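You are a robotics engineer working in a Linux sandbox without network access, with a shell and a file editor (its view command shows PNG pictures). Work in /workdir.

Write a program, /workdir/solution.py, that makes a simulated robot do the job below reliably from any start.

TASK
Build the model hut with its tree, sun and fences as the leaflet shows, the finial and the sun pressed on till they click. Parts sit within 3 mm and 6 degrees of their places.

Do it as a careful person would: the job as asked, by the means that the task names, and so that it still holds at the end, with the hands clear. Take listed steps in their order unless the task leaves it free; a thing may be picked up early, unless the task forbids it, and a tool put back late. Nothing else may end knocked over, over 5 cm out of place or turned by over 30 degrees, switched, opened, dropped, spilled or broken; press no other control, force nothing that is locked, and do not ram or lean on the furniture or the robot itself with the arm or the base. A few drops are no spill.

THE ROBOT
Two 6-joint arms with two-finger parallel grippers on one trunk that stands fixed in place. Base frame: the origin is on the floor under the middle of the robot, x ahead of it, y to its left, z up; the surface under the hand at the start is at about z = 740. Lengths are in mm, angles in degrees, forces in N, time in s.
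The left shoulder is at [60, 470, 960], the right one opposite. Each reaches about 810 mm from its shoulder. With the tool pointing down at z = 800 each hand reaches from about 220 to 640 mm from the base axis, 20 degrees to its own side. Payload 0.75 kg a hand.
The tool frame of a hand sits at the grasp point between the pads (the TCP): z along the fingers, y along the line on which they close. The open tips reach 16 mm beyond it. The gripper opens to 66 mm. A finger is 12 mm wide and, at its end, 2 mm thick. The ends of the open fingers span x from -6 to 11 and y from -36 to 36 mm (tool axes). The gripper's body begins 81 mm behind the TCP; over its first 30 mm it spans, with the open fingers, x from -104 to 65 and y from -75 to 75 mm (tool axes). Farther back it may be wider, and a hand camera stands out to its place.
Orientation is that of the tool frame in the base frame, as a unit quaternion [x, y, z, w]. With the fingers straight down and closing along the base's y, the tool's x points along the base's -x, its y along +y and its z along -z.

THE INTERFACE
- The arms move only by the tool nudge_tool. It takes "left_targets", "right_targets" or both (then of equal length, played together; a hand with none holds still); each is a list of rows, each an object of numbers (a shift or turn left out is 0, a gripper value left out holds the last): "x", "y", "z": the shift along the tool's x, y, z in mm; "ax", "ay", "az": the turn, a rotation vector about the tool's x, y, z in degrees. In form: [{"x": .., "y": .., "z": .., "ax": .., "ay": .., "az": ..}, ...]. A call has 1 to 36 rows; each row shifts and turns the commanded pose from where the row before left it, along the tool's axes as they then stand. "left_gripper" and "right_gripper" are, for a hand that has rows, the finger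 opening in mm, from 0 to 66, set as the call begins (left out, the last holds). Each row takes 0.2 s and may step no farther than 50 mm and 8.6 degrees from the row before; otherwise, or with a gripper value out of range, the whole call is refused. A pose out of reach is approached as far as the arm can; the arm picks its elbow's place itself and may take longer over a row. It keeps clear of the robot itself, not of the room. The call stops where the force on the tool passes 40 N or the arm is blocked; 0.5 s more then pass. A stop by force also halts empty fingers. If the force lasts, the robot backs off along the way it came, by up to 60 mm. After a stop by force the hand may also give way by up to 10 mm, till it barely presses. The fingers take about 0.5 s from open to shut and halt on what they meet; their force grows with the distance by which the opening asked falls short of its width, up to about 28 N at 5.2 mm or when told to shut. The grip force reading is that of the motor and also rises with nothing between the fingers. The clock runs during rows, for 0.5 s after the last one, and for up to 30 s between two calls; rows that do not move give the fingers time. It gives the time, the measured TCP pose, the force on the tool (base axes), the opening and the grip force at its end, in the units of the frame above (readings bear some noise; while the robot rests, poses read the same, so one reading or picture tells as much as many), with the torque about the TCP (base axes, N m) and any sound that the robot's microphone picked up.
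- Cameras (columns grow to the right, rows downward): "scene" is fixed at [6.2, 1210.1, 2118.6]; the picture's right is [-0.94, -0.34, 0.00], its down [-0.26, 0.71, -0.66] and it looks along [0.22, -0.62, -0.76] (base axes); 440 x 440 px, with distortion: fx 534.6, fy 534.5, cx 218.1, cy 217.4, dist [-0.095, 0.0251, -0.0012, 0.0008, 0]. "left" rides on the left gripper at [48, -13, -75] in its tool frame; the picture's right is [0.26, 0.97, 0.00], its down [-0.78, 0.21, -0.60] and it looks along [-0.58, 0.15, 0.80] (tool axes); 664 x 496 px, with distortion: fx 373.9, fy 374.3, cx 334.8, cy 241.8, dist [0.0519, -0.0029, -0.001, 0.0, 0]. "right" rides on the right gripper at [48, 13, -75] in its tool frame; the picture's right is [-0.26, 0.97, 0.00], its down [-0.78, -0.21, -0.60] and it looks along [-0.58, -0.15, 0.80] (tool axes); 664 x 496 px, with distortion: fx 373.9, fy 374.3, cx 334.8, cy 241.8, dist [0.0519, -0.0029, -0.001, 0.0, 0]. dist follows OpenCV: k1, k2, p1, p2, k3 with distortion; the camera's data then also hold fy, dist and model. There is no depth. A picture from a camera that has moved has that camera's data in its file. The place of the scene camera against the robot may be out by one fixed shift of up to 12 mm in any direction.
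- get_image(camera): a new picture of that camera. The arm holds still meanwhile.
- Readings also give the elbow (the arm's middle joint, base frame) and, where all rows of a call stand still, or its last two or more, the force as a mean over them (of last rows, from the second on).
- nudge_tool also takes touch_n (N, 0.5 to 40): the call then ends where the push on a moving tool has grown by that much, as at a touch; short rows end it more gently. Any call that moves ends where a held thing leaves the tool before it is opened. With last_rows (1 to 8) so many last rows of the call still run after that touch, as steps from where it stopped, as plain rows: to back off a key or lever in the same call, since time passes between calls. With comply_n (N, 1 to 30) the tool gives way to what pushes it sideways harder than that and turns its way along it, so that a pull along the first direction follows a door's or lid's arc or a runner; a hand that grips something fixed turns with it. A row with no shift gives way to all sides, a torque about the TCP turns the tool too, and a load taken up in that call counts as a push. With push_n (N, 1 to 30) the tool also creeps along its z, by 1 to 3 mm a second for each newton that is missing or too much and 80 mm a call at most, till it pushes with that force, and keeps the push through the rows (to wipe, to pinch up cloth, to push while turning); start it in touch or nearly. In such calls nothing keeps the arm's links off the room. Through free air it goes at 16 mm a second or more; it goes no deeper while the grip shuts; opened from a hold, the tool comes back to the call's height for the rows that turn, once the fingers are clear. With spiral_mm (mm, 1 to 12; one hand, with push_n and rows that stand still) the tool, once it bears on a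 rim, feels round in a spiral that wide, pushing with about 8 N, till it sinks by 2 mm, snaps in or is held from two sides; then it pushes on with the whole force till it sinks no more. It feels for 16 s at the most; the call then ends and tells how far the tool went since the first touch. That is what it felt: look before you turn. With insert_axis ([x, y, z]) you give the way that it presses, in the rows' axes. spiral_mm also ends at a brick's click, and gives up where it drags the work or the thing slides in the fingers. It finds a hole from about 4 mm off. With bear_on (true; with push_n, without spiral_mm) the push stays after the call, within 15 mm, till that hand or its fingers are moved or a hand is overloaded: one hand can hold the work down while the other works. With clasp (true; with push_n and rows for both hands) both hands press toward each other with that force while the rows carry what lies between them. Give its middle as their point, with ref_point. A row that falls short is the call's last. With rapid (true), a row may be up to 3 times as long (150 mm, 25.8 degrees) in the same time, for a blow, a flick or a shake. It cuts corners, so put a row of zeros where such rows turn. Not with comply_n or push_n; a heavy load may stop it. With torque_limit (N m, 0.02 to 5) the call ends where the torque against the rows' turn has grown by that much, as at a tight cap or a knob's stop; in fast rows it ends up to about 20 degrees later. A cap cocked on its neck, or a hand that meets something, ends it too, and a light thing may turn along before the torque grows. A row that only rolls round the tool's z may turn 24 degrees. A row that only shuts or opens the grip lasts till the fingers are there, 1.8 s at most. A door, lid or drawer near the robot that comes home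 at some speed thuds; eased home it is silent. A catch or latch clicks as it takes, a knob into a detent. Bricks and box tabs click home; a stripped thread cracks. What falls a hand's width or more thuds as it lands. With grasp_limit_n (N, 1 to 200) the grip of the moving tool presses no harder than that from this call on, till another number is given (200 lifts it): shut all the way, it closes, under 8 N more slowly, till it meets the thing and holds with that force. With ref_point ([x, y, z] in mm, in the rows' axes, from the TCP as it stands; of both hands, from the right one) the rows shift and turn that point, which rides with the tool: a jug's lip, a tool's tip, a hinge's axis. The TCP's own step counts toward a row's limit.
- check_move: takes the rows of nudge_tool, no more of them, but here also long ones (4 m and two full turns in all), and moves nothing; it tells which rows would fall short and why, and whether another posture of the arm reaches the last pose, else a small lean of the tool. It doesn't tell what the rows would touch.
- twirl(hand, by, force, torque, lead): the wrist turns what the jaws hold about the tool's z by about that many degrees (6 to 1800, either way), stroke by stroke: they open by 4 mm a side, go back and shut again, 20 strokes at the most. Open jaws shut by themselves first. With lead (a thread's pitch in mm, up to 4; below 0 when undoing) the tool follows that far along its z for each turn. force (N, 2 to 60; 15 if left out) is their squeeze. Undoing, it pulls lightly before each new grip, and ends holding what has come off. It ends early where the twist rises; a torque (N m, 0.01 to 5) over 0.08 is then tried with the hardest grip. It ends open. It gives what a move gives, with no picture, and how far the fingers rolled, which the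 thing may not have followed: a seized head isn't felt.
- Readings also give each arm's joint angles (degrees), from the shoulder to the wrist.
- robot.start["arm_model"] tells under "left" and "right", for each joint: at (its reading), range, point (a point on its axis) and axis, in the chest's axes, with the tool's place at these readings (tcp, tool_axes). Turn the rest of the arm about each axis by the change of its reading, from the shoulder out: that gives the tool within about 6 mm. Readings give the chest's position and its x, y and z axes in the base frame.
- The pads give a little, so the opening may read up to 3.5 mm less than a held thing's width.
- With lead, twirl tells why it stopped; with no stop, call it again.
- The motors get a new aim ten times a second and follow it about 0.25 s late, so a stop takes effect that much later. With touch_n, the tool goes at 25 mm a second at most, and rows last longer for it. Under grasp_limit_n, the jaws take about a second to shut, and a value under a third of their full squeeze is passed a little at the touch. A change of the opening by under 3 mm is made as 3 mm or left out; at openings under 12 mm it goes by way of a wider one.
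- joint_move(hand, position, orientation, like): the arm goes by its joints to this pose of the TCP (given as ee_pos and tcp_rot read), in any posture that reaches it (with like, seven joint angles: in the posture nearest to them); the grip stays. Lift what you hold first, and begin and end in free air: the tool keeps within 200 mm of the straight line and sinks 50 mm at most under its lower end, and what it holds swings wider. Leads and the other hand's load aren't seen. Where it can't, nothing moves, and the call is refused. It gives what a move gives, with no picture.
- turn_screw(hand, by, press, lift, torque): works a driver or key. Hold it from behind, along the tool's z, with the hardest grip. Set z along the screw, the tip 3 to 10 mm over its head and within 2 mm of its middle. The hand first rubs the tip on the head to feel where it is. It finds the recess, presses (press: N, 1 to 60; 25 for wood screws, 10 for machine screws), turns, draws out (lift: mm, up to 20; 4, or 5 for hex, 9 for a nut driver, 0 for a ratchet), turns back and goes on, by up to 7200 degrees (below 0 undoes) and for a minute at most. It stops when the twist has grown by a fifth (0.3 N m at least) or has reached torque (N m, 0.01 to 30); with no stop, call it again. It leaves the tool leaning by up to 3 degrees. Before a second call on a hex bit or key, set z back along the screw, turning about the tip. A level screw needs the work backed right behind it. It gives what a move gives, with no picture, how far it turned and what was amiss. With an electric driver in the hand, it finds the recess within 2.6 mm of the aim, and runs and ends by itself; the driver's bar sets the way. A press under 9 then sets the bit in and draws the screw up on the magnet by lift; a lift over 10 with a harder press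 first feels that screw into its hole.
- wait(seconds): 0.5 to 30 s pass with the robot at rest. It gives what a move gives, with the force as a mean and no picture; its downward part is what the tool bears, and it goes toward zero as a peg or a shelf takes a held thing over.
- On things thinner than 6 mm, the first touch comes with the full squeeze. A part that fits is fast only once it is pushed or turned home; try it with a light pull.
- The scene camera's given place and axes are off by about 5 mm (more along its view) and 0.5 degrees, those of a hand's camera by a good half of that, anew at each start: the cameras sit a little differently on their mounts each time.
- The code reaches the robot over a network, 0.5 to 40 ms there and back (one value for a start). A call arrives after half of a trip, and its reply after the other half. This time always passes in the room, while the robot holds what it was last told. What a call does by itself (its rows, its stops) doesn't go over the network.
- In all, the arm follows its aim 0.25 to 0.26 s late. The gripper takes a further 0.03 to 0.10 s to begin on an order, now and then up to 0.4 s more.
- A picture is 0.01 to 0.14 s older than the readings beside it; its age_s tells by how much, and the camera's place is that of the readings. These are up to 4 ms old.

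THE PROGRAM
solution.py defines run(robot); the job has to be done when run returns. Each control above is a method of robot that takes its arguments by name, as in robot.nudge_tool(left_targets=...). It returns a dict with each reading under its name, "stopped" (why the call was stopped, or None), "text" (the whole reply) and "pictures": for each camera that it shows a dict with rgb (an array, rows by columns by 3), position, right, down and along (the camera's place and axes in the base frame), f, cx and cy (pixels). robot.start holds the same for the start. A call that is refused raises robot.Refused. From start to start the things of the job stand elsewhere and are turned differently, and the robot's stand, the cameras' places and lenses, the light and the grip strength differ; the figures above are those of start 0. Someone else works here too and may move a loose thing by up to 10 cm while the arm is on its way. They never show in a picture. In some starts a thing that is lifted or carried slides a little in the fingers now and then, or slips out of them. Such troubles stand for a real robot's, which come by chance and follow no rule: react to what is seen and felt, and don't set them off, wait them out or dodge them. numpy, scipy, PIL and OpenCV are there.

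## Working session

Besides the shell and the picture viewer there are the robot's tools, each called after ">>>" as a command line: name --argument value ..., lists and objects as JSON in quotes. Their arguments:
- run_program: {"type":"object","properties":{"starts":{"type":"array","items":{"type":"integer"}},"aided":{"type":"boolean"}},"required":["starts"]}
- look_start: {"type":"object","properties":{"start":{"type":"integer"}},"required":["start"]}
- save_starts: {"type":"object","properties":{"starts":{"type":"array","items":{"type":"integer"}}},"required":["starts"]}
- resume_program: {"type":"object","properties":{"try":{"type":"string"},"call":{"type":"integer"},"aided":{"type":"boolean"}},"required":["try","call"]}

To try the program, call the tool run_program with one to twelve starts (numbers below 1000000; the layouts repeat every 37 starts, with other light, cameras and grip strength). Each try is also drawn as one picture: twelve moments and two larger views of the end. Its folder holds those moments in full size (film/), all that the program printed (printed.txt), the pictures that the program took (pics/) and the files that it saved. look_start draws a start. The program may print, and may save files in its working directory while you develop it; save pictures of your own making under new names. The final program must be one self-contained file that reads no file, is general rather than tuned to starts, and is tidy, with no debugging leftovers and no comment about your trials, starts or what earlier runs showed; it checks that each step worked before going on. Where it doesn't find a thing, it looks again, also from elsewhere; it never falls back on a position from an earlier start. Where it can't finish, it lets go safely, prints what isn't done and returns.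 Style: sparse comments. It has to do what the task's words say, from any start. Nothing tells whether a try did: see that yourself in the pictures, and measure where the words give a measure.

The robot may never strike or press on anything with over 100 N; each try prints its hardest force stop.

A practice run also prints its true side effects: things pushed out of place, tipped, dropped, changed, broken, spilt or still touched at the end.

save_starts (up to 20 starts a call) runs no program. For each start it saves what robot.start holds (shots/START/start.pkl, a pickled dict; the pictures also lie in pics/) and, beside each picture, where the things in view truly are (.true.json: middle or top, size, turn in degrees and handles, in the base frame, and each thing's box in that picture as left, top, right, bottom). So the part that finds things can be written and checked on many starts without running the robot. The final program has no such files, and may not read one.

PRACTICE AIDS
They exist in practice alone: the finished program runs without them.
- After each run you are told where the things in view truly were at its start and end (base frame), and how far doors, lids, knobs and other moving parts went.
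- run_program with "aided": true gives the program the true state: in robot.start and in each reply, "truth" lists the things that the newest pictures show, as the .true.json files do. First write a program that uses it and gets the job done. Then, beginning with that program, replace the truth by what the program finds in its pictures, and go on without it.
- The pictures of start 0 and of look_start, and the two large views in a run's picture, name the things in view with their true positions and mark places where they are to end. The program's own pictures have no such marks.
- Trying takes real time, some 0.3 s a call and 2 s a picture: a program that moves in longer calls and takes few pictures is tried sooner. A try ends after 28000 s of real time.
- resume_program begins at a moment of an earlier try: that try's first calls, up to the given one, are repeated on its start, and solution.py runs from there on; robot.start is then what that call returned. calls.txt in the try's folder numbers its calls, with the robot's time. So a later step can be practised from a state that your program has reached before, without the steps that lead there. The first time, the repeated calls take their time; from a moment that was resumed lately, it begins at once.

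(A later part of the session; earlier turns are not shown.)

>>> run_program --starts '[45,46,48,49,50,51,54,66,71,47,55,57]'

```text
start 45: the program ran to its end; ended at 2051 s after 1091 calls; force stops 0; side effects: none; picture: runs/039_start45/film.png
truly, at the start (base frame, mm): model lawn middle [430.0, -12.0, 753.0], turned 80.0 degrees; grooved corner post middle [302.0, 379.0, 789.0], turned -90.0 degrees; grooved corner post middle [302.0, 323.0, 789.0], turned -90.0 degrees; grooved corner post middle [302.0, 267.0, 789.0], turned -90.0 degrees; grooved corner post middle [302.0, 211.0, 789.0], turned -90.0 degrees; door wall middle [440.0, 350.0, 783.0], turned -90.0 degrees; window wall middle [440.0, 240.0, 783.0], turned -90.0 degrees; plain wall middle [515.0, 350.0, 783.0], turned -90.0 degrees; plain wall middle [515.0, 240.0, 783.0], turned -90.0 degrees; picket fence middle [368.0, 350.0, 770.0], turned -90.0 degrees; picket fence middle [368.0, 240.0, 770.0], turned -90.0 degrees; large roof tier middle [484.0, -299.0, 772.0], turned -90.0 degrees; medium roof tier middle [330.0, -291.0, 776.0], turned -90.0 degrees; small roof tier middle [312.0, -419.0, 775.0], turned -90.0 degrees; tree trunk middle [402.0, -445.0, 801.0], turned -90.0 degrees; large tree crown middle [460.0, -433.0, 769.0], turned -90.0 degrees
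truly, at the end (base frame, mm): model lawn middle [335.0, -5.0, 753.0], turned 83.0 degrees; grooved corner post middle [361.0, 12.0, 795.0], turned 173.0 degrees; grooved corner post middle [351.0, -72.0, 795.0], turned 83.0 degrees; grooved corner post middle [277.0, 22.0, 795.0], turned -97.0 degrees; door wall middle [355.0, -31.0, 801.0], turned -97.0 degrees; window wall middle [318.0, 17.0, 801.0], turned 174.0 degrees; plain wall middle [309.0, -67.0, 801.0], turned -7.0 degrees; plain wall middle [272.0, -20.0, 801.0], turned 84.0 degrees; picket fence middle [405.0, -92.0, 778.0], turned -97.0 degrees; picket fence middle [418.0, 19.0, 778.0], turned -97.0 degrees; large roof tier middle [314.0, -25.0, 850.0], turned -37.0 degrees; medium roof tier middle [314.0, -25.0, 875.0], turned -18.0 degrees; small roof tier middle [313.0, -25.0, 897.0], turned -9.0 degrees; tree trunk middle [308.0, 107.0, 809.0], turned -113.0 degrees; large tree crown middle [308.0, 107.0, 839.0], turned -121.0 degrees; small tree crown middle [308.0, 107.0, 863.0], turned -141.0 degrees
Looking again: the large crown is not where it was.
Looking again: no room for the hand.
Looking again: no room for the hand.
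Looking again: no room for the hand.
The model is built.

start 46: the program ran to its end; ended at 2180 s after 1050 calls; force stops 0; side effects: none; picture: runs/039_start46/film.png
truly, at the start (base frame, mm): model lawn middle [457.0, 85.0, 753.0], turned -86.0 degrees; grooved corner post middle [296.0, 489.0, 789.0], turned -88.0 degrees; grooved corner post middle [298.0, 433.0, 789.0], turned -88.0 degrees; grooved corner post middle [300.0, 377.0, 789.0], turned -88.0 degrees; grooved corner post middle [302.0, 321.0, 789.0], turned -88.0 degrees; door wall middle [435.0, 465.0, 783.0], turned -88.0 degrees; window wall middle [439.0, 355.0, 783.0], turned -88.0 degrees; plain wall middle [510.0, 468.0, 783.0], turned -88.0 degrees; plain wall middle [514.0, 358.0, 783.0], turned -88.0 degrees; picket fence middle [363.0, 462.0, 770.0], turned -88.0 degrees; picket fence middle [367.0, 352.0, 770.0], turned -88.0 degrees; large roof tier middle [495.0, -191.0, 772.0], turned -94.0 degrees; medium roof tier middle [342.0, -172.0, 776.0], turned -94.0 degrees; small roof tier middle [315.0, -298.0, 775.0], turned -94.0 degrees; tree trunk middle [403.0, -331.0, 801.0], turned -94.0 degrees; large tree crown middle [461.0, -323.0, 769.0], turned -94.0 degrees
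truly, at the end (base frame, mm): model lawn middle [320.0, 76.0, 753.0], turned -80.0 degrees; grooved corner post middle [300.0, 53.0, 795.0], turned 10.0 degrees; grooved corner post middle [283.0, 134.0, 796.0], turned -80.0 degrees; grooved corner post middle [383.0, 67.0, 795.0], turned 100.0 degrees; grooved corner post middle [370.0, 150.0, 795.0], turned -170.0 degrees; door wall middle [433.0, 465.0, 783.0], turned -88.0 degrees; window wall middle [440.0, 355.0, 783.0], turned -88.0 degrees; plain wall middle [324.0, 145.0, 847.0], turned -161.0 degrees; plain wall middle [377.0, 108.0, 801.0], turned 99.0 degrees; picket fence middle [362.0, 462.0, 771.0], turned -88.0 degrees; picket fence middle [368.0, 352.0, 770.0], turned -88.0 degrees; large roof tier middle [495.0, -191.0, 772.0], turned -94.0 degrees; medium roof tier middle [342.0, -172.0, 776.0], turned -94.0 degrees; small roof tier middle [315.0, -298.0, 775.0], turned -94.0 degrees; tree trunk middle [403.0, -331.0, 801.0], turned -94.0 degrees; large tree crown middle [461.0, -323.0, 769.0], turned -94.0 degrees
Looking again: no room for the hand.
Looking again: no room for the hand.
Looking again: the plain wall does not sit right.
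Looking again: no room for the hand.
Looking again: the plain wall does not sit in the fingers as it should.
Looking again: no room for the hand.
Not done: a post sits askew; a post sits askew; a post sits askew; a plain wall is not in place; a door wall is not in place; a window wall is not in place; a large roof is not in place; a medium roof is not in place; a small roof is not in place; a finial is not in place; a pole is not in place; a trunk is not in place; a large crown is not in place; a small crown is not in place; a sun is not in place; a fence is not in place; a fence is not in place.

start 48: the program ran to its end; ended at 1943 s after 1061 calls; force stops 0; side effects: none; picture: runs/039_start48/film.png
truly, at the start (base frame, mm): model lawn middle [455.0, 115.0, 753.0], turned -8.0 degrees; grooved corner post middle [347.0, 496.0, 789.0], turned -86.0 degrees; grooved corner post middle [350.0, 440.0, 789.0], turned -86.0 degrees; grooved corner post middle [354.0, 384.0, 789.0], turned -86.0 degrees; grooved corner post middle [358.0, 328.0, 789.0], turned -86.0 degrees; door wall middle [486.0, 476.0, 783.0], turned -86.0 degrees; window wall middle [494.0, 366.0, 783.0], turned -86.0 degrees; plain wall middle [561.0, 481.0, 783.0], turned -86.0 degrees; plain wall middle [568.0, 371.0, 783.0], turned -86.0 degrees; picket fence middle [415.0, 471.0, 770.0], turned -86.0 degrees; picket fence middle [422.0, 361.0, 770.0], turned -86.0 degrees; large roof tier middle [545.0, -181.0, 772.0], turned -98.0 degrees; medium roof tier middle [394.0, -153.0, 776.0], turned -98.0 degrees; small roof tier middle [359.0, -278.0, 775.0], turned -98.0 degrees; tree trunk middle [445.0, -315.0, 801.0], turned -98.0 degrees; large tree crown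 middle [504.0, -311.0, 769.0], turned -98.0 degrees
truly, at the end (base frame, mm): model lawn middle [403.0, 157.0, 753.0], turned -7.0 degrees; grooved corner post middle [420.0, 130.0, 795.0], turned 83.0 degrees; grooved corner post middle [430.0, 214.0, 795.0], turned 173.0 degrees; grooved corner post middle [347.0, 224.0, 795.0], turned -97.0 degrees; plain wall middle [341.0, 182.0, 801.0], turned -98.0 degrees; plain wall middle [388.0, 219.0, 801.0], turned 172.0 degrees; picket fence middle [315.0, 87.0, 778.0], turned -7.0 degrees; picket fence middle [427.0, 73.0, 778.0], turned 172.0 degrees; large roof tier middle [383.0, 176.0, 850.0], turned -143.0 degrees; medium roof tier middle [383.0, 177.0, 875.0], turned 172.0 degrees; small roof tier middle [383.0, 177.0, 897.0], turned 39.0 degrees; tree trunk middle [515.0, 182.0, 809.0], turned -38.0 degrees; large tree crown middle [515.0, 182.0, 839.0], turned -23.0 degrees; small tree crown middle [515.0, 183.0, 863.0], turned 114.0 degrees; sun pole middle [285.0, 244.0, 829.0], turned -115.0 degrees; roof finial middle [383.0, 177.0, 912.0], turned 44.0 degrees
Looking again: the trunk is not where it was.
Looking again: the large crown slipped out of the fingers.
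Looking again: the large crown is not where it was.
The model is built.

start 49: the program ran to its end; ended at 1417 s after 781 calls; force stops 0; side effects: none; picture: runs/039_start49/film.png
truly, at the start (base frame, mm): model lawn middle [469.0, 1.0, 753.0], turned -78.0 degrees; grooved corner post middle [331.0, 449.0, 789.0], turned -86.0 degrees; grooved corner post middle [335.0, 393.0, 789.0], turned -86.0 degrees; grooved corner post middle [338.0, 337.0, 789.0], turned -86.0 degrees; grooved corner post middle [342.0, 281.0, 789.0], turned -86.0 degrees; door wall middle [471.0, 428.0, 783.0], turned -86.0 degrees; window wall middle [478.0, 319.0, 783.0], turned -86.0 degrees; plain wall middle [546.0, 433.0, 783.0], turned -86.0 degrees; plain wall middle [553.0, 323.0, 783.0], turned -86.0 degrees; picket fence middle [399.0, 424.0, 770.0], turned -86.0 degrees; picket fence middle [406.0, 314.0, 770.0], turned -86.0 degrees; large roof tier middle [540.0, -288.0, 772.0], turned -96.0 degrees; medium roof tier middle [388.0, -263.0, 776.0], turned -96.0 degrees; small roof tier middle [334.0, -421.0, 775.0], turned 66.0 degrees; tree trunk middle [443.0, -424.0, 801.0], turned -96.0 degrees; large tree crown middle [502.0, -419.0, 769.0], turned -96.0 degrees
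truly, at the end (base frame, mm): model lawn middle [364.0, 1.0, 753.0], turned -80.0 degrees; grooved corner post middle [343.0, -23.0, 795.0], turned 9.0 degrees; grooved corner post middle [329.0, 61.0, 795.0], turned -80.0 degrees; grooved corner post middle [412.0, 75.0, 795.0], turned -170.0 degrees; door wall middle [336.0, 18.0, 801.0], turned -80.0 degrees; window wall middle [385.0, -16.0, 801.0], turned -170.0 degrees; plain wall middle [371.0, 68.0, 801.0], turned 10.0 degrees; picket fence middle [272.0, 65.0, 778.0], turned -80.0 degrees; picket fence middle [291.0, -46.0, 778.0], turned -80.0 degrees; large roof tier middle [379.0, 25.0, 851.0], turned -64.0 degrees; medium roof tier middle [379.0, 26.0, 876.0], turned -95.0 degrees; small roof tier middle [378.0, 26.0, 898.0], turned 31.0 degrees; tree trunk middle [422.0, -98.0, 809.0], turned -63.0 degrees; large tree crown middle [422.0, -98.0, 839.0], turned -65.0 degrees; small tree crown middle [421.0, -98.0, 863.0], turned -15.0 degrees; sun pole middle [413.0, 139.0, 829.0], turned -114.0 degrees
Looking again: the large crown is not where it was.
The model is built.

start 50: the program ran to its end; ended at 1578 s after 899 calls; force stops 1, the hardest at 40 N; side effects: none; picture: runs/039_start50/film.png
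truly, at the start (base frame, mm): model lawn middle [460.0, 46.0, 753.0], turned -160.0 degrees; grooved corner post middle [349.0, 455.0, 789.0], turned -95.0 degrees; grooved corner post middle [344.0, 400.0, 789.0], turned -95.0 degrees; grooved corner post middle [340.0, 344.0, 789.0], turned -95.0 degrees; grooved corner post middle [335.0, 288.0, 789.0], turned -95.0 degrees; door wall middle [484.0, 415.0, 783.0], turned -95.0 degrees; window wall middle [475.0, 305.0, 783.0], turned -95.0 degrees; plain wall middle [559.0, 409.0, 783.0], turned -95.0 degrees; plain wall middle [550.0, 299.0, 783.0], turned -95.0 degrees; picket fence middle [412.0, 421.0, 770.0], turned -95.0 degrees; picket fence middle [403.0, 311.0, 770.0], turned -95.0 degrees; large roof tier middle [532.0, -278.0, 772.0], turned -95.0 degrees; medium roof tier middle [380.0, -255.0, 776.0], turned -95.0 degrees; small roof tier middle [350.0, -381.0, 775.0], turned -95.0 degrees; tree trunk middle [437.0, -415.0, 801.0], turned -95.0 degrees; large tree crown middle [496.0, -409.0, 769.0], turned -95.0 degrees
truly, at the end (base frame, mm): model lawn middle [411.0, 78.0, 753.0], turned -172.0 degrees; grooved corner post middle [388.0, 99.0, 795.0], turned -82.0 degrees; grooved corner post middle [471.0, 111.0, 795.0], turned -172.0 degrees; grooved corner post middle [400.0, 15.0, 795.0], turned 8.0 degrees; door wall middle [430.0, 105.0, 801.0], turned 8.0 degrees; window wall middle [393.0, 57.0, 801.0], turned 98.0 degrees; picket fence middle [477.0, 168.0, 778.0], turned -171.0 degrees; picket fence middle [366.0, 152.0, 778.0], turned 8.0 degrees; large roof tier middle [435.0, 61.0, 850.0], turned -24.0 degrees; medium roof tier middle [435.0, 62.0, 875.0], turned -142.0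 degrees; small roof tier middle [435.0, 62.0, 897.0], turned 41.0 degrees; tree trunk middle [310.0, 23.0, 809.0], turned -66.0 degrees; large tree crown middle [310.0, 23.0, 839.0], turned -52.0 degrees; small tree crown middle [310.0, 23.0, 863.0], turned -109.0 degrees; sun pole middle [548.0, 25.0, 829.0], turned -115.0 degrees; roof finial middle [435.0, 62.0, 912.0], turned 41.0 degrees
The model is built.

start 51: the program ran to its end; ended at 1633 s after 881 calls; force stops 0; side effects: none; picture: runs/039_start51/film.png
truly, at the start (base frame, mm): model lawn middle [441.0, -11.0, 753.0], turned -3.0 degrees; grooved corner post middle [340.0, 400.0, 789.0], turned -81.0 degrees; grooved corner post middle [349.0, 345.0, 789.0], turned -81.0 degrees; grooved corner post middle [358.0, 289.0, 789.0], turned -81.0 degrees; grooved corner post middle [367.0, 234.0, 789.0], turned -81.0 degrees; door wall middle [481.0, 393.0, 783.0], turned -81.0 degrees; window wall middle [498.0, 284.0, 783.0], turned -81.0 degrees; plain wall middle [555.0, 404.0, 783.0], turned -81.0 degrees; plain wall middle [572.0, 296.0, 783.0], turned -81.0 degrees; picket fence middle [410.0, 382.0, 770.0], turned -81.0 degrees; picket fence middle [427.0, 273.0, 770.0], turned -81.0 degrees; large roof tier middle [537.0, -253.0, 772.0], turned -89.0 degrees; medium roof tier middle [383.0, -248.0, 776.0], turned -89.0 degrees; small roof tier middle [368.0, -377.0, 775.0], turned -89.0 degrees; tree trunk middle [458.0, -401.0, 801.0], turned -89.0 degrees; large tree crown middle [516.0, -388.0, 769.0], turned -89.0 degrees
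truly, at the end (base frame, mm): model lawn middle [411.0, 52.0, 753.0], turned -2.0 degrees; grooved corner post middle [347.0, 30.0, 795.0], turned -1.0 degrees; grooved corner post middle [433.0, 112.0, 795.0], turned 179.0 degrees; grooved corner post middle [349.0, 114.0, 795.0], turned -92.0 degrees; plain wall middle [348.0, 73.0, 801.0], turned -92.0 degrees; plain wall middle [392.0, 113.0, 801.0], turned 178.0 degrees; picket fence middle [331.0, -26.0, 778.0], turned -1.0 degrees; picket fence middle [443.0, -28.0, 778.0], turned -2.0 degrees; large roof tier middle [389.0, 70.0, 850.0], turned -59.0 degrees; medium roof tier middle [390.0, 71.0, 875.0], turned -15.0 degrees; small roof tier middle [389.0, 71.0, 897.0], turned -166.0 degrees; tree trunk middle [521.0, 90.0, 809.0], turned -33.0 degrees; large tree crown middle [521.0, 90.0, 839.0], turned -17.0 degrees; small tree crown middle [520.0, 90.0, 863.0], turned -37.0 degrees; sun pole middle [286.0, 128.0, 829.0], turned -124.0 degrees; roof finial middle [389.0, 71.0, 912.0], turned 58.0 degrees
Looking again: the arm was stopped.
Looking again: the large crown is not where it was.
The model is built.

start 54: the program ran to its end; ended at 1536 s after 853 calls; force stops 0; side effects: none; picture: runs/039_start54/film.png
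truly, at the start (base frame, mm): model lawn middle [478.0, 56.0, 753.0], turned -85.0 degrees; grooved corner post middle [334.0, 515.0, 789.0], turned -85.0 degrees; grooved corner post middle [339.0, 459.0, 789.0], turned -85.0 degrees; grooved corner post middle [344.0, 403.0, 789.0], turned -85.0 degrees; grooved corner post middle [350.0, 348.0, 789.0], turned -85.0 degrees; door wall middle [474.0, 499.0, 783.0], turned -85.0 degrees; window wall middle [484.0, 390.0, 783.0], turned -85.0 degrees; plain wall middle [549.0, 506.0, 783.0], turned -85.0 degrees; plain wall middle [559.0, 397.0, 783.0], turned -85.0 degrees; picket fence middle [402.0, 492.0, 770.0], turned -85.0 degrees; picket fence middle [413.0, 383.0, 770.0], turned -85.0 degrees; large roof tier middle [534.0, -199.0, 772.0], turned -90.0 degrees; medium roof tier middle [380.0, -191.0, 776.0], turned -90.0 degrees; small roof tier middle [362.0, -319.0, 775.0], turned -90.0 degrees; tree trunk middle [452.0, -345.0, 801.0], turned -90.0 degrees; large tree crown middle [512.0, -382.0, 763.0], turned -52.0 degrees
truly, at the end (base frame, mm): model lawn middle [372.0, 55.0, 753.0], turned -81.0 degrees; grooved corner post middle [351.0, 31.0, 795.0], turned 9.0 degrees; grooved corner post middle [338.0, 115.0, 795.0], turned -81.0 degrees; grooved corner post middle [435.0, 45.0, 795.0], turned 99.0 degrees; grooved corner post middle [421.0, 128.0, 795.0], turned -171.0 degrees; window wall middle [394.0, 38.0, 801.0], turned -170.0 degrees; plain wall middle [380.0, 122.0, 801.0], turned 8.0 degrees; picket fence middle [281.0, 120.0, 778.0], turned -81.0 degrees; picket fence middle [299.0, 9.0, 778.0], turned -81.0 degrees; large roof tier middle [387.0, 79.0, 851.0], turned -64.0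 degrees; medium roof tier middle [387.0, 79.0, 876.0], turned -170.0 degrees; small roof tier middle [387.0, 79.0, 898.0], turned -154.0 degrees; tree trunk middle [429.0, -45.0, 809.0], turned -66.0 degrees; large tree crown middle [429.0, -45.0, 839.0], turned 112.0 degrees; small tree crown middle [429.0, -44.0, 863.0], turned -56.0 degrees; sun pole middle [423.0, 193.0, 829.0], turned -113.0 degrees
Looking again: no room for the hand.
The model is built.

start 66: the program ran to its end; ended at 2612 s after 1830 calls; force stops 0; side effects: none; picture: runs/039_start66/film.png
truly, at the start (base frame, mm): model lawn middle [459.0, 95.0, 753.0], turned -163.0 degrees; grooved corner post middle [364.0, 546.0, 789.0], turned -97.0 degrees; grooved corner post middle [357.0, 491.0, 789.0], turned -97.0 degrees; grooved corner post middle [350.0, 435.0, 789.0], turned -97.0 degrees; grooved corner post middle [342.0, 379.0, 789.0], turned -97.0 degrees; door wall middle [497.0, 500.0, 783.0], turned -97.0 degrees; window wall middle [483.0, 390.0, 783.0], turned -97.0 degrees; plain wall middle [571.0, 490.0, 783.0], turned -97.0 degrees; plain wall middle [557.0, 381.0, 783.0], turned -97.0 degrees; picket fence middle [426.0, 509.0, 770.0], turned -97.0 degrees; picket fence middle [412.0, 400.0, 770.0], turned -97.0 degrees; large roof tier middle [530.0, -154.0, 772.0], turned -88.0 degrees; medium roof tier middle [376.0, -151.0, 776.0], turned -88.0 degrees; small roof tier middle [363.0, -280.0, 775.0], turned -88.0 degrees; tree trunk middle [454.0, -302.0, 801.0], turned -88.0 degrees; large tree crown middle [511.0, -288.0, 769.0], turned -88.0 degrees
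truly, at the end (base frame, mm): model lawn middle [428.0, 135.0, 753.0], turned -161.0 degrees; grooved corner post middle [402.0, 151.0, 795.0], turned -72.0 degrees; grooved corner post middle [428.0, 71.0, 795.0], turned 19.0 degrees; grooved corner post middle [508.0, 98.0, 795.0], turned 109.0 degrees; window wall middle [414.0, 111.0, 801.0], turned 108.0 degrees; plain wall middle [469.0, 84.0, 801.0], turned -161.0 degrees; picket fence middle [425.0, 509.0, 770.0], turned -97.0 degrees; picket fence middle [411.0, 400.0, 770.0], turned -97.0 degrees; large roof tier middle [454.0, 123.0, 850.0], turned -102.0 degrees; medium roof tier middle [454.0, 124.0, 875.0], turned 33.0 degrees; small roof tier middle [454.0, 124.0, 897.0], turned 33.0 degrees; tree trunk middle [339.0, 63.0, 809.0], turned -56.0 degrees; large tree crown middle [339.0, 63.0, 839.0], turned -56.0 degrees; small tree crown middle [339.0, 63.0, 863.0], turned -168.0 degrees; sun pole middle [573.0, 107.0, 829.0], turned -134.0 degrees; roof finial middle [454.0, 124.0, 912.0], turned 35.0 degrees
Looking again: the sun does not go in.
Looking again: the sun does not go in.
Looking again: the sun does not go in.
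Looking again: the sun does not go in.
Looking again: the sun does not go in.
Looking again: the sun does not go in.
Not done: a post sits askew; a sun is not in place; a fence is not in place; a fence is not in place.

start 71: the program ran to its end; ended at 1500 s after 812 calls; force stops 0; side effects: none; picture: runs/039_start71/film.png
truly, at the start (base frame, mm): model lawn middle [479.0, 136.0, 753.0], turned -92.0 degrees; grooved corner post middle [294.0, 577.0, 789.0], turned -91.0 degrees; grooved corner post middle [294.0, 521.0, 789.0], turned -91.0 degrees; grooved corner post middle [293.0, 465.0, 789.0], turned -91.0 degrees; grooved corner post middle [292.0, 409.0, 789.0], turned -91.0 degrees; door wall middle [432.0, 547.0, 783.0], turned -91.0 degrees; window wall middle [431.0, 437.0, 783.0], turned -91.0 degrees; plain wall middle [507.0, 546.0, 783.0], turned -91.0 degrees; plain wall middle [506.0, 436.0, 783.0], turned -91.0 degrees; picket fence middle [360.0, 547.0, 770.0], turned -91.0 degrees; picket fence middle [359.0, 437.0, 770.0], turned -91.0 degrees; large roof tier middle [488.0, -122.0, 772.0], turned -89.0 degrees; medium roof tier middle [333.0, -117.0, 776.0], turned -89.0 degrees; small roof tier middle [320.0, -309.0, 772.0], turned 174.0 degrees; tree trunk middle [408.0, -270.0, 801.0], turned -89.0 degrees; large tree crown middle [466.0, -257.0, 769.0], turned -89.0 degrees
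truly, at the end (base frame, mm): model lawn middle [375.0, 128.0, 753.0], turned -91.0 degrees; grooved corner post middle [350.0, 108.0, 795.0], turned -1.0 degrees; grooved corner post middle [351.0, 192.0, 795.0], turned -91.0 degrees; grooved corner post middle [436.0, 191.0, 795.0], turned 179.0 degrees; door wall middle [350.0, 150.0, 801.0], turned -91.0 degrees; window wall middle [392.0, 107.0, 801.0], turned 180.0 degrees; plain wall middle [393.0, 191.0, 801.0], turned -1.0 degrees; picket fence middle [295.0, 207.0, 778.0], turned 89.0 degrees; picket fence middle [294.0, 94.0, 778.0], turned -91.0 degrees; large roof tier middle [392.0, 148.0, 850.0], turned -1.0 degrees; medium roof tier middle [392.0, 149.0, 875.0], turned -163.0 degrees; small roof tier middle [393.0, 149.0, 897.0], turned -37.0 degrees; large tree crown middle [414.0, 19.0, 839.0], turned -61.0 degrees; small tree crown middle [414.0, 20.0, 863.0], turned 80.0 degrees; sun pole middle [448.0, 255.0, 829.0], turned -122.0 degrees; roof finial middle [393.0, 149.0, 912.0], turned 59.0 degrees
The model is built.

start 47: the program ran to its end; ended at 1706 s after 871 calls; force stops 0; side effects: none; picture: runs/039_start47/film.png
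truly, at the start (base frame, mm): model lawn middle [490.0, 72.0, 753.0], turned -89.0 degrees; grooved corner post middle [355.0, 503.0, 789.0], turned -95.0 degrees; grooved corner post middle [351.0, 447.0, 789.0], turned -95.0 degrees; grooved corner post middle [346.0, 391.0, 789.0], turned -95.0 degrees; grooved corner post middle [342.0, 335.0, 789.0], turned -95.0 degrees; door wall middle [490.0, 463.0, 783.0], turned -95.0 degrees; window wall middle [482.0, 354.0, 783.0], turned -95.0 degrees; plain wall middle [565.0, 457.0, 783.0], turned -95.0 degrees; plain wall middle [556.0, 348.0, 783.0], turned -95.0 degrees; picket fence middle [419.0, 469.0, 770.0], turned -95.0 degrees; picket fence middle [410.0, 359.0, 770.0], turned -95.0 degrees; large roof tier middle [537.0, -177.0, 772.0], turned -91.0 degrees; medium roof tier middle [383.0, -167.0, 776.0], turned -91.0 degrees; small roof tier middle [363.0, -295.0, 775.0], turned -91.0 degrees; tree trunk middle [453.0, -322.0, 801.0], turned -91.0 degrees; large tree crown middle [511.0, -311.0, 769.0], turned -91.0 degrees
truly, at the end (base frame, mm): model lawn middle [360.0, 64.0, 753.0], turned -89.0 degrees; grooved corner post middle [336.0, 43.0, 795.0], turned 1.0 degrees; grooved corner post middle [334.0, 128.0, 795.0], turned -89.0 degrees; grooved corner post middle [421.0, 45.0, 795.0], turned 91.0 degrees; grooved corner post middle [419.0, 129.0, 795.0], turned -179.0 degrees; door wall middle [336.0, 86.0, 801.0], turned -89.0 degrees; window wall middle [379.0, 44.0, 801.0], turned -179.0 degrees; plain wall middle [377.0, 128.0, 801.0], turned 1.0 degrees; picket fence middle [278.0, 141.0, 778.0], turned 91.0 degrees; picket fence middle [281.0, 28.0, 778.0], turned -89.0 degrees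; large roof tier middle [378.0, 85.0, 850.0], turned -89.0 degrees; medium roof tier middle [378.0, 85.0, 875.0], turned -108.0 degrees; small roof tier middle [378.0, 86.0, 897.0], turned -166.0 degrees; tree trunk middle [402.0, -43.0, 809.0], turned -59.0 degrees; large tree crown middle [402.0, -43.0, 839.0], turned -59.0 degrees; small tree crown middle [403.0, -43.0, 863.0], turned -22.0 degrees
Looking again: the medium roof is not where it was.
The model is built.

start 55: the program ran to its end; ended at 1383 s after 807 calls; force stops 0; side effects: none; picture: runs/039_start55/film.png
truly, at the start (base frame, mm): model lawn middle [448.0, 74.0, 753.0], turned -167.0 degrees; grooved corner post middle [339.0, 477.0, 789.0], turned -83.0 degrees; grooved corner post middle [345.0, 422.0, 789.0], turned -83.0 degrees; grooved corner post middle [352.0, 366.0, 789.0], turned -83.0 degrees; grooved corner post middle [358.0, 310.0, 789.0], turned -83.0 degrees; door wall middle [479.0, 464.0, 783.0], turned -83.0 degrees; window wall middle [492.0, 355.0, 783.0], turned -83.0 degrees; plain wall middle [554.0, 473.0, 783.0], turned -83.0 degrees; plain wall middle [567.0, 364.0, 783.0], turned -83.0 degrees; picket fence middle [408.0, 456.0, 770.0], turned -83.0 degrees; picket fence middle [420.0, 347.0, 770.0], turned -83.0 degrees; large roof tier middle [530.0, -184.0, 772.0], turned -97.0 degrees; medium roof tier middle [378.0, -159.0, 776.0], turned -97.0 degrees; small roof tier middle [328.0, -326.0, 775.0], turned -94.0 degrees; tree trunk middle [432.0, -320.0, 801.0], turned -97.0 degrees; large tree crown middle [491.0, -315.0, 769.0], turned -97.0 degrees
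truly, at the end (base frame, mm): model lawn middle [418.0, 133.0, 753.0], turned -167.0 degrees; grooved corner post middle [392.0, 152.0, 795.0], turned -77.0 degrees; grooved corner post middle [412.0, 69.0, 795.0], turned 14.0 degrees; window wall middle [403.0, 110.0, 801.0], turned 103.0 degrees; picket fence middle [475.0, 229.0, 778.0], turned 13.0 degrees; picket fence middle [366.0, 203.0, 778.0], turned 13.0 degrees; large roof tier middle [444.0, 120.0, 851.0], turned -2.0 degrees; medium roof tier middle [444.0, 120.0, 876.0], turned 43.0 degrees; small roof tier middle [444.0, 120.0, 898.0], turned 40.0 degrees; tree trunk middle [322.0, 69.0, 809.0], turned -48.0 degrees; large tree crown middle [322.0, 69.0, 839.0], turned -46.0 degrees; small tree crown middle [322.0, 68.0, 863.0], turned 124.0 degrees; sun pole middle [559.0, 93.0, 829.0], turned -178.0 degrees; roof finial middle [444.0, 120.0, 912.0], turned 59.0 degrees; wooden sun middle [559.0, 93.0, 909.0], turned -59.0 degrees; hut wall board middle [456.0, 406.0, 749.0], turned -83.0 degrees
The model is built.

start 57: the program ran to its end; ended at 1660 s after 893 calls; force stops 0; side effects: none; picture: runs/039_start57/film.png
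truly, at the start (base frame, mm): model lawn middle [489.0, 28.0, 753.0], turned -93.0 degrees; grooved corner post middle [347.0, 443.0, 789.0], turned -88.0 degrees; grooved corner post middle [349.0, 387.0, 789.0], turned -88.0 degrees; grooved corner post middle [351.0, 331.0, 789.0], turned -88.0 degrees; grooved corner post middle [353.0, 275.0, 789.0], turned -88.0 degrees; door wall middle [486.0, 419.0, 783.0], turned -88.0 degrees; window wall middle [490.0, 309.0, 783.0], turned -88.0 degrees; plain wall middle [560.0, 422.0, 783.0], turned -88.0 degrees; plain wall middle [565.0, 312.0, 783.0], turned -88.0 degrees; picket fence middle [414.0, 416.0, 770.0], turned -88.0 degrees; picket fence middle [418.0, 306.0, 770.0], turned -88.0 degrees; large roof tier middle [551.0, -263.0, 772.0], turned -97.0 degrees; medium roof tier middle [399.0, -236.0, 776.0], turned -97.0 degrees; small roof tier middle [330.0, -394.0, 775.0], turned -93.0 degrees; tree trunk middle [452.0, -398.0, 801.0], turned -97.0 degrees; large tree crown middle [511.0, -393.0, 769.0], turned -97.0 degrees
truly, at the end (base frame, mm): model lawn middle [467.0, 47.0, 753.0], turned -99.0 degrees; grooved corner post middle [440.0, 31.0, 795.0], turned -9.0 degrees; grooved corner post middle [454.0, 114.0, 795.0], turned -99.0 degrees; grooved corner post middle [523.0, 17.0, 795.0], turned 81.0 degrees; grooved corner post middle [537.0, 101.0, 795.0], turned 171.0 degrees; door wall middle [447.0, 72.0, 801.0], turned -99.0 degrees; window wall middle [482.0, 24.0, 801.0], turned 171.0 degrees; plain wall middle [495.0, 107.0, 801.0], turned -10.0 degrees; picket fence middle [383.0, 26.0, 778.0], turned -99.0 degrees; picket fence middle [400.0, 137.0, 778.0], turned -99.0 degrees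; large roof tier middle [488.0, 65.0, 850.0], turned 7.0 degrees; medium roof tier middle [488.0, 64.0, 875.0], turned -9.0 degrees; small roof tier middle [488.0, 65.0, 897.0], turned 35.0 degrees; tree trunk middle [489.0, -66.0, 809.0], turned -67.0 degrees; large tree crown middle [489.0, -66.0, 839.0], turned -54.0 degrees; small tree crown middle [489.0, -66.0, 863.0], turned -106.0 degrees
Looking again: no room for the hand.
The model is built.
```

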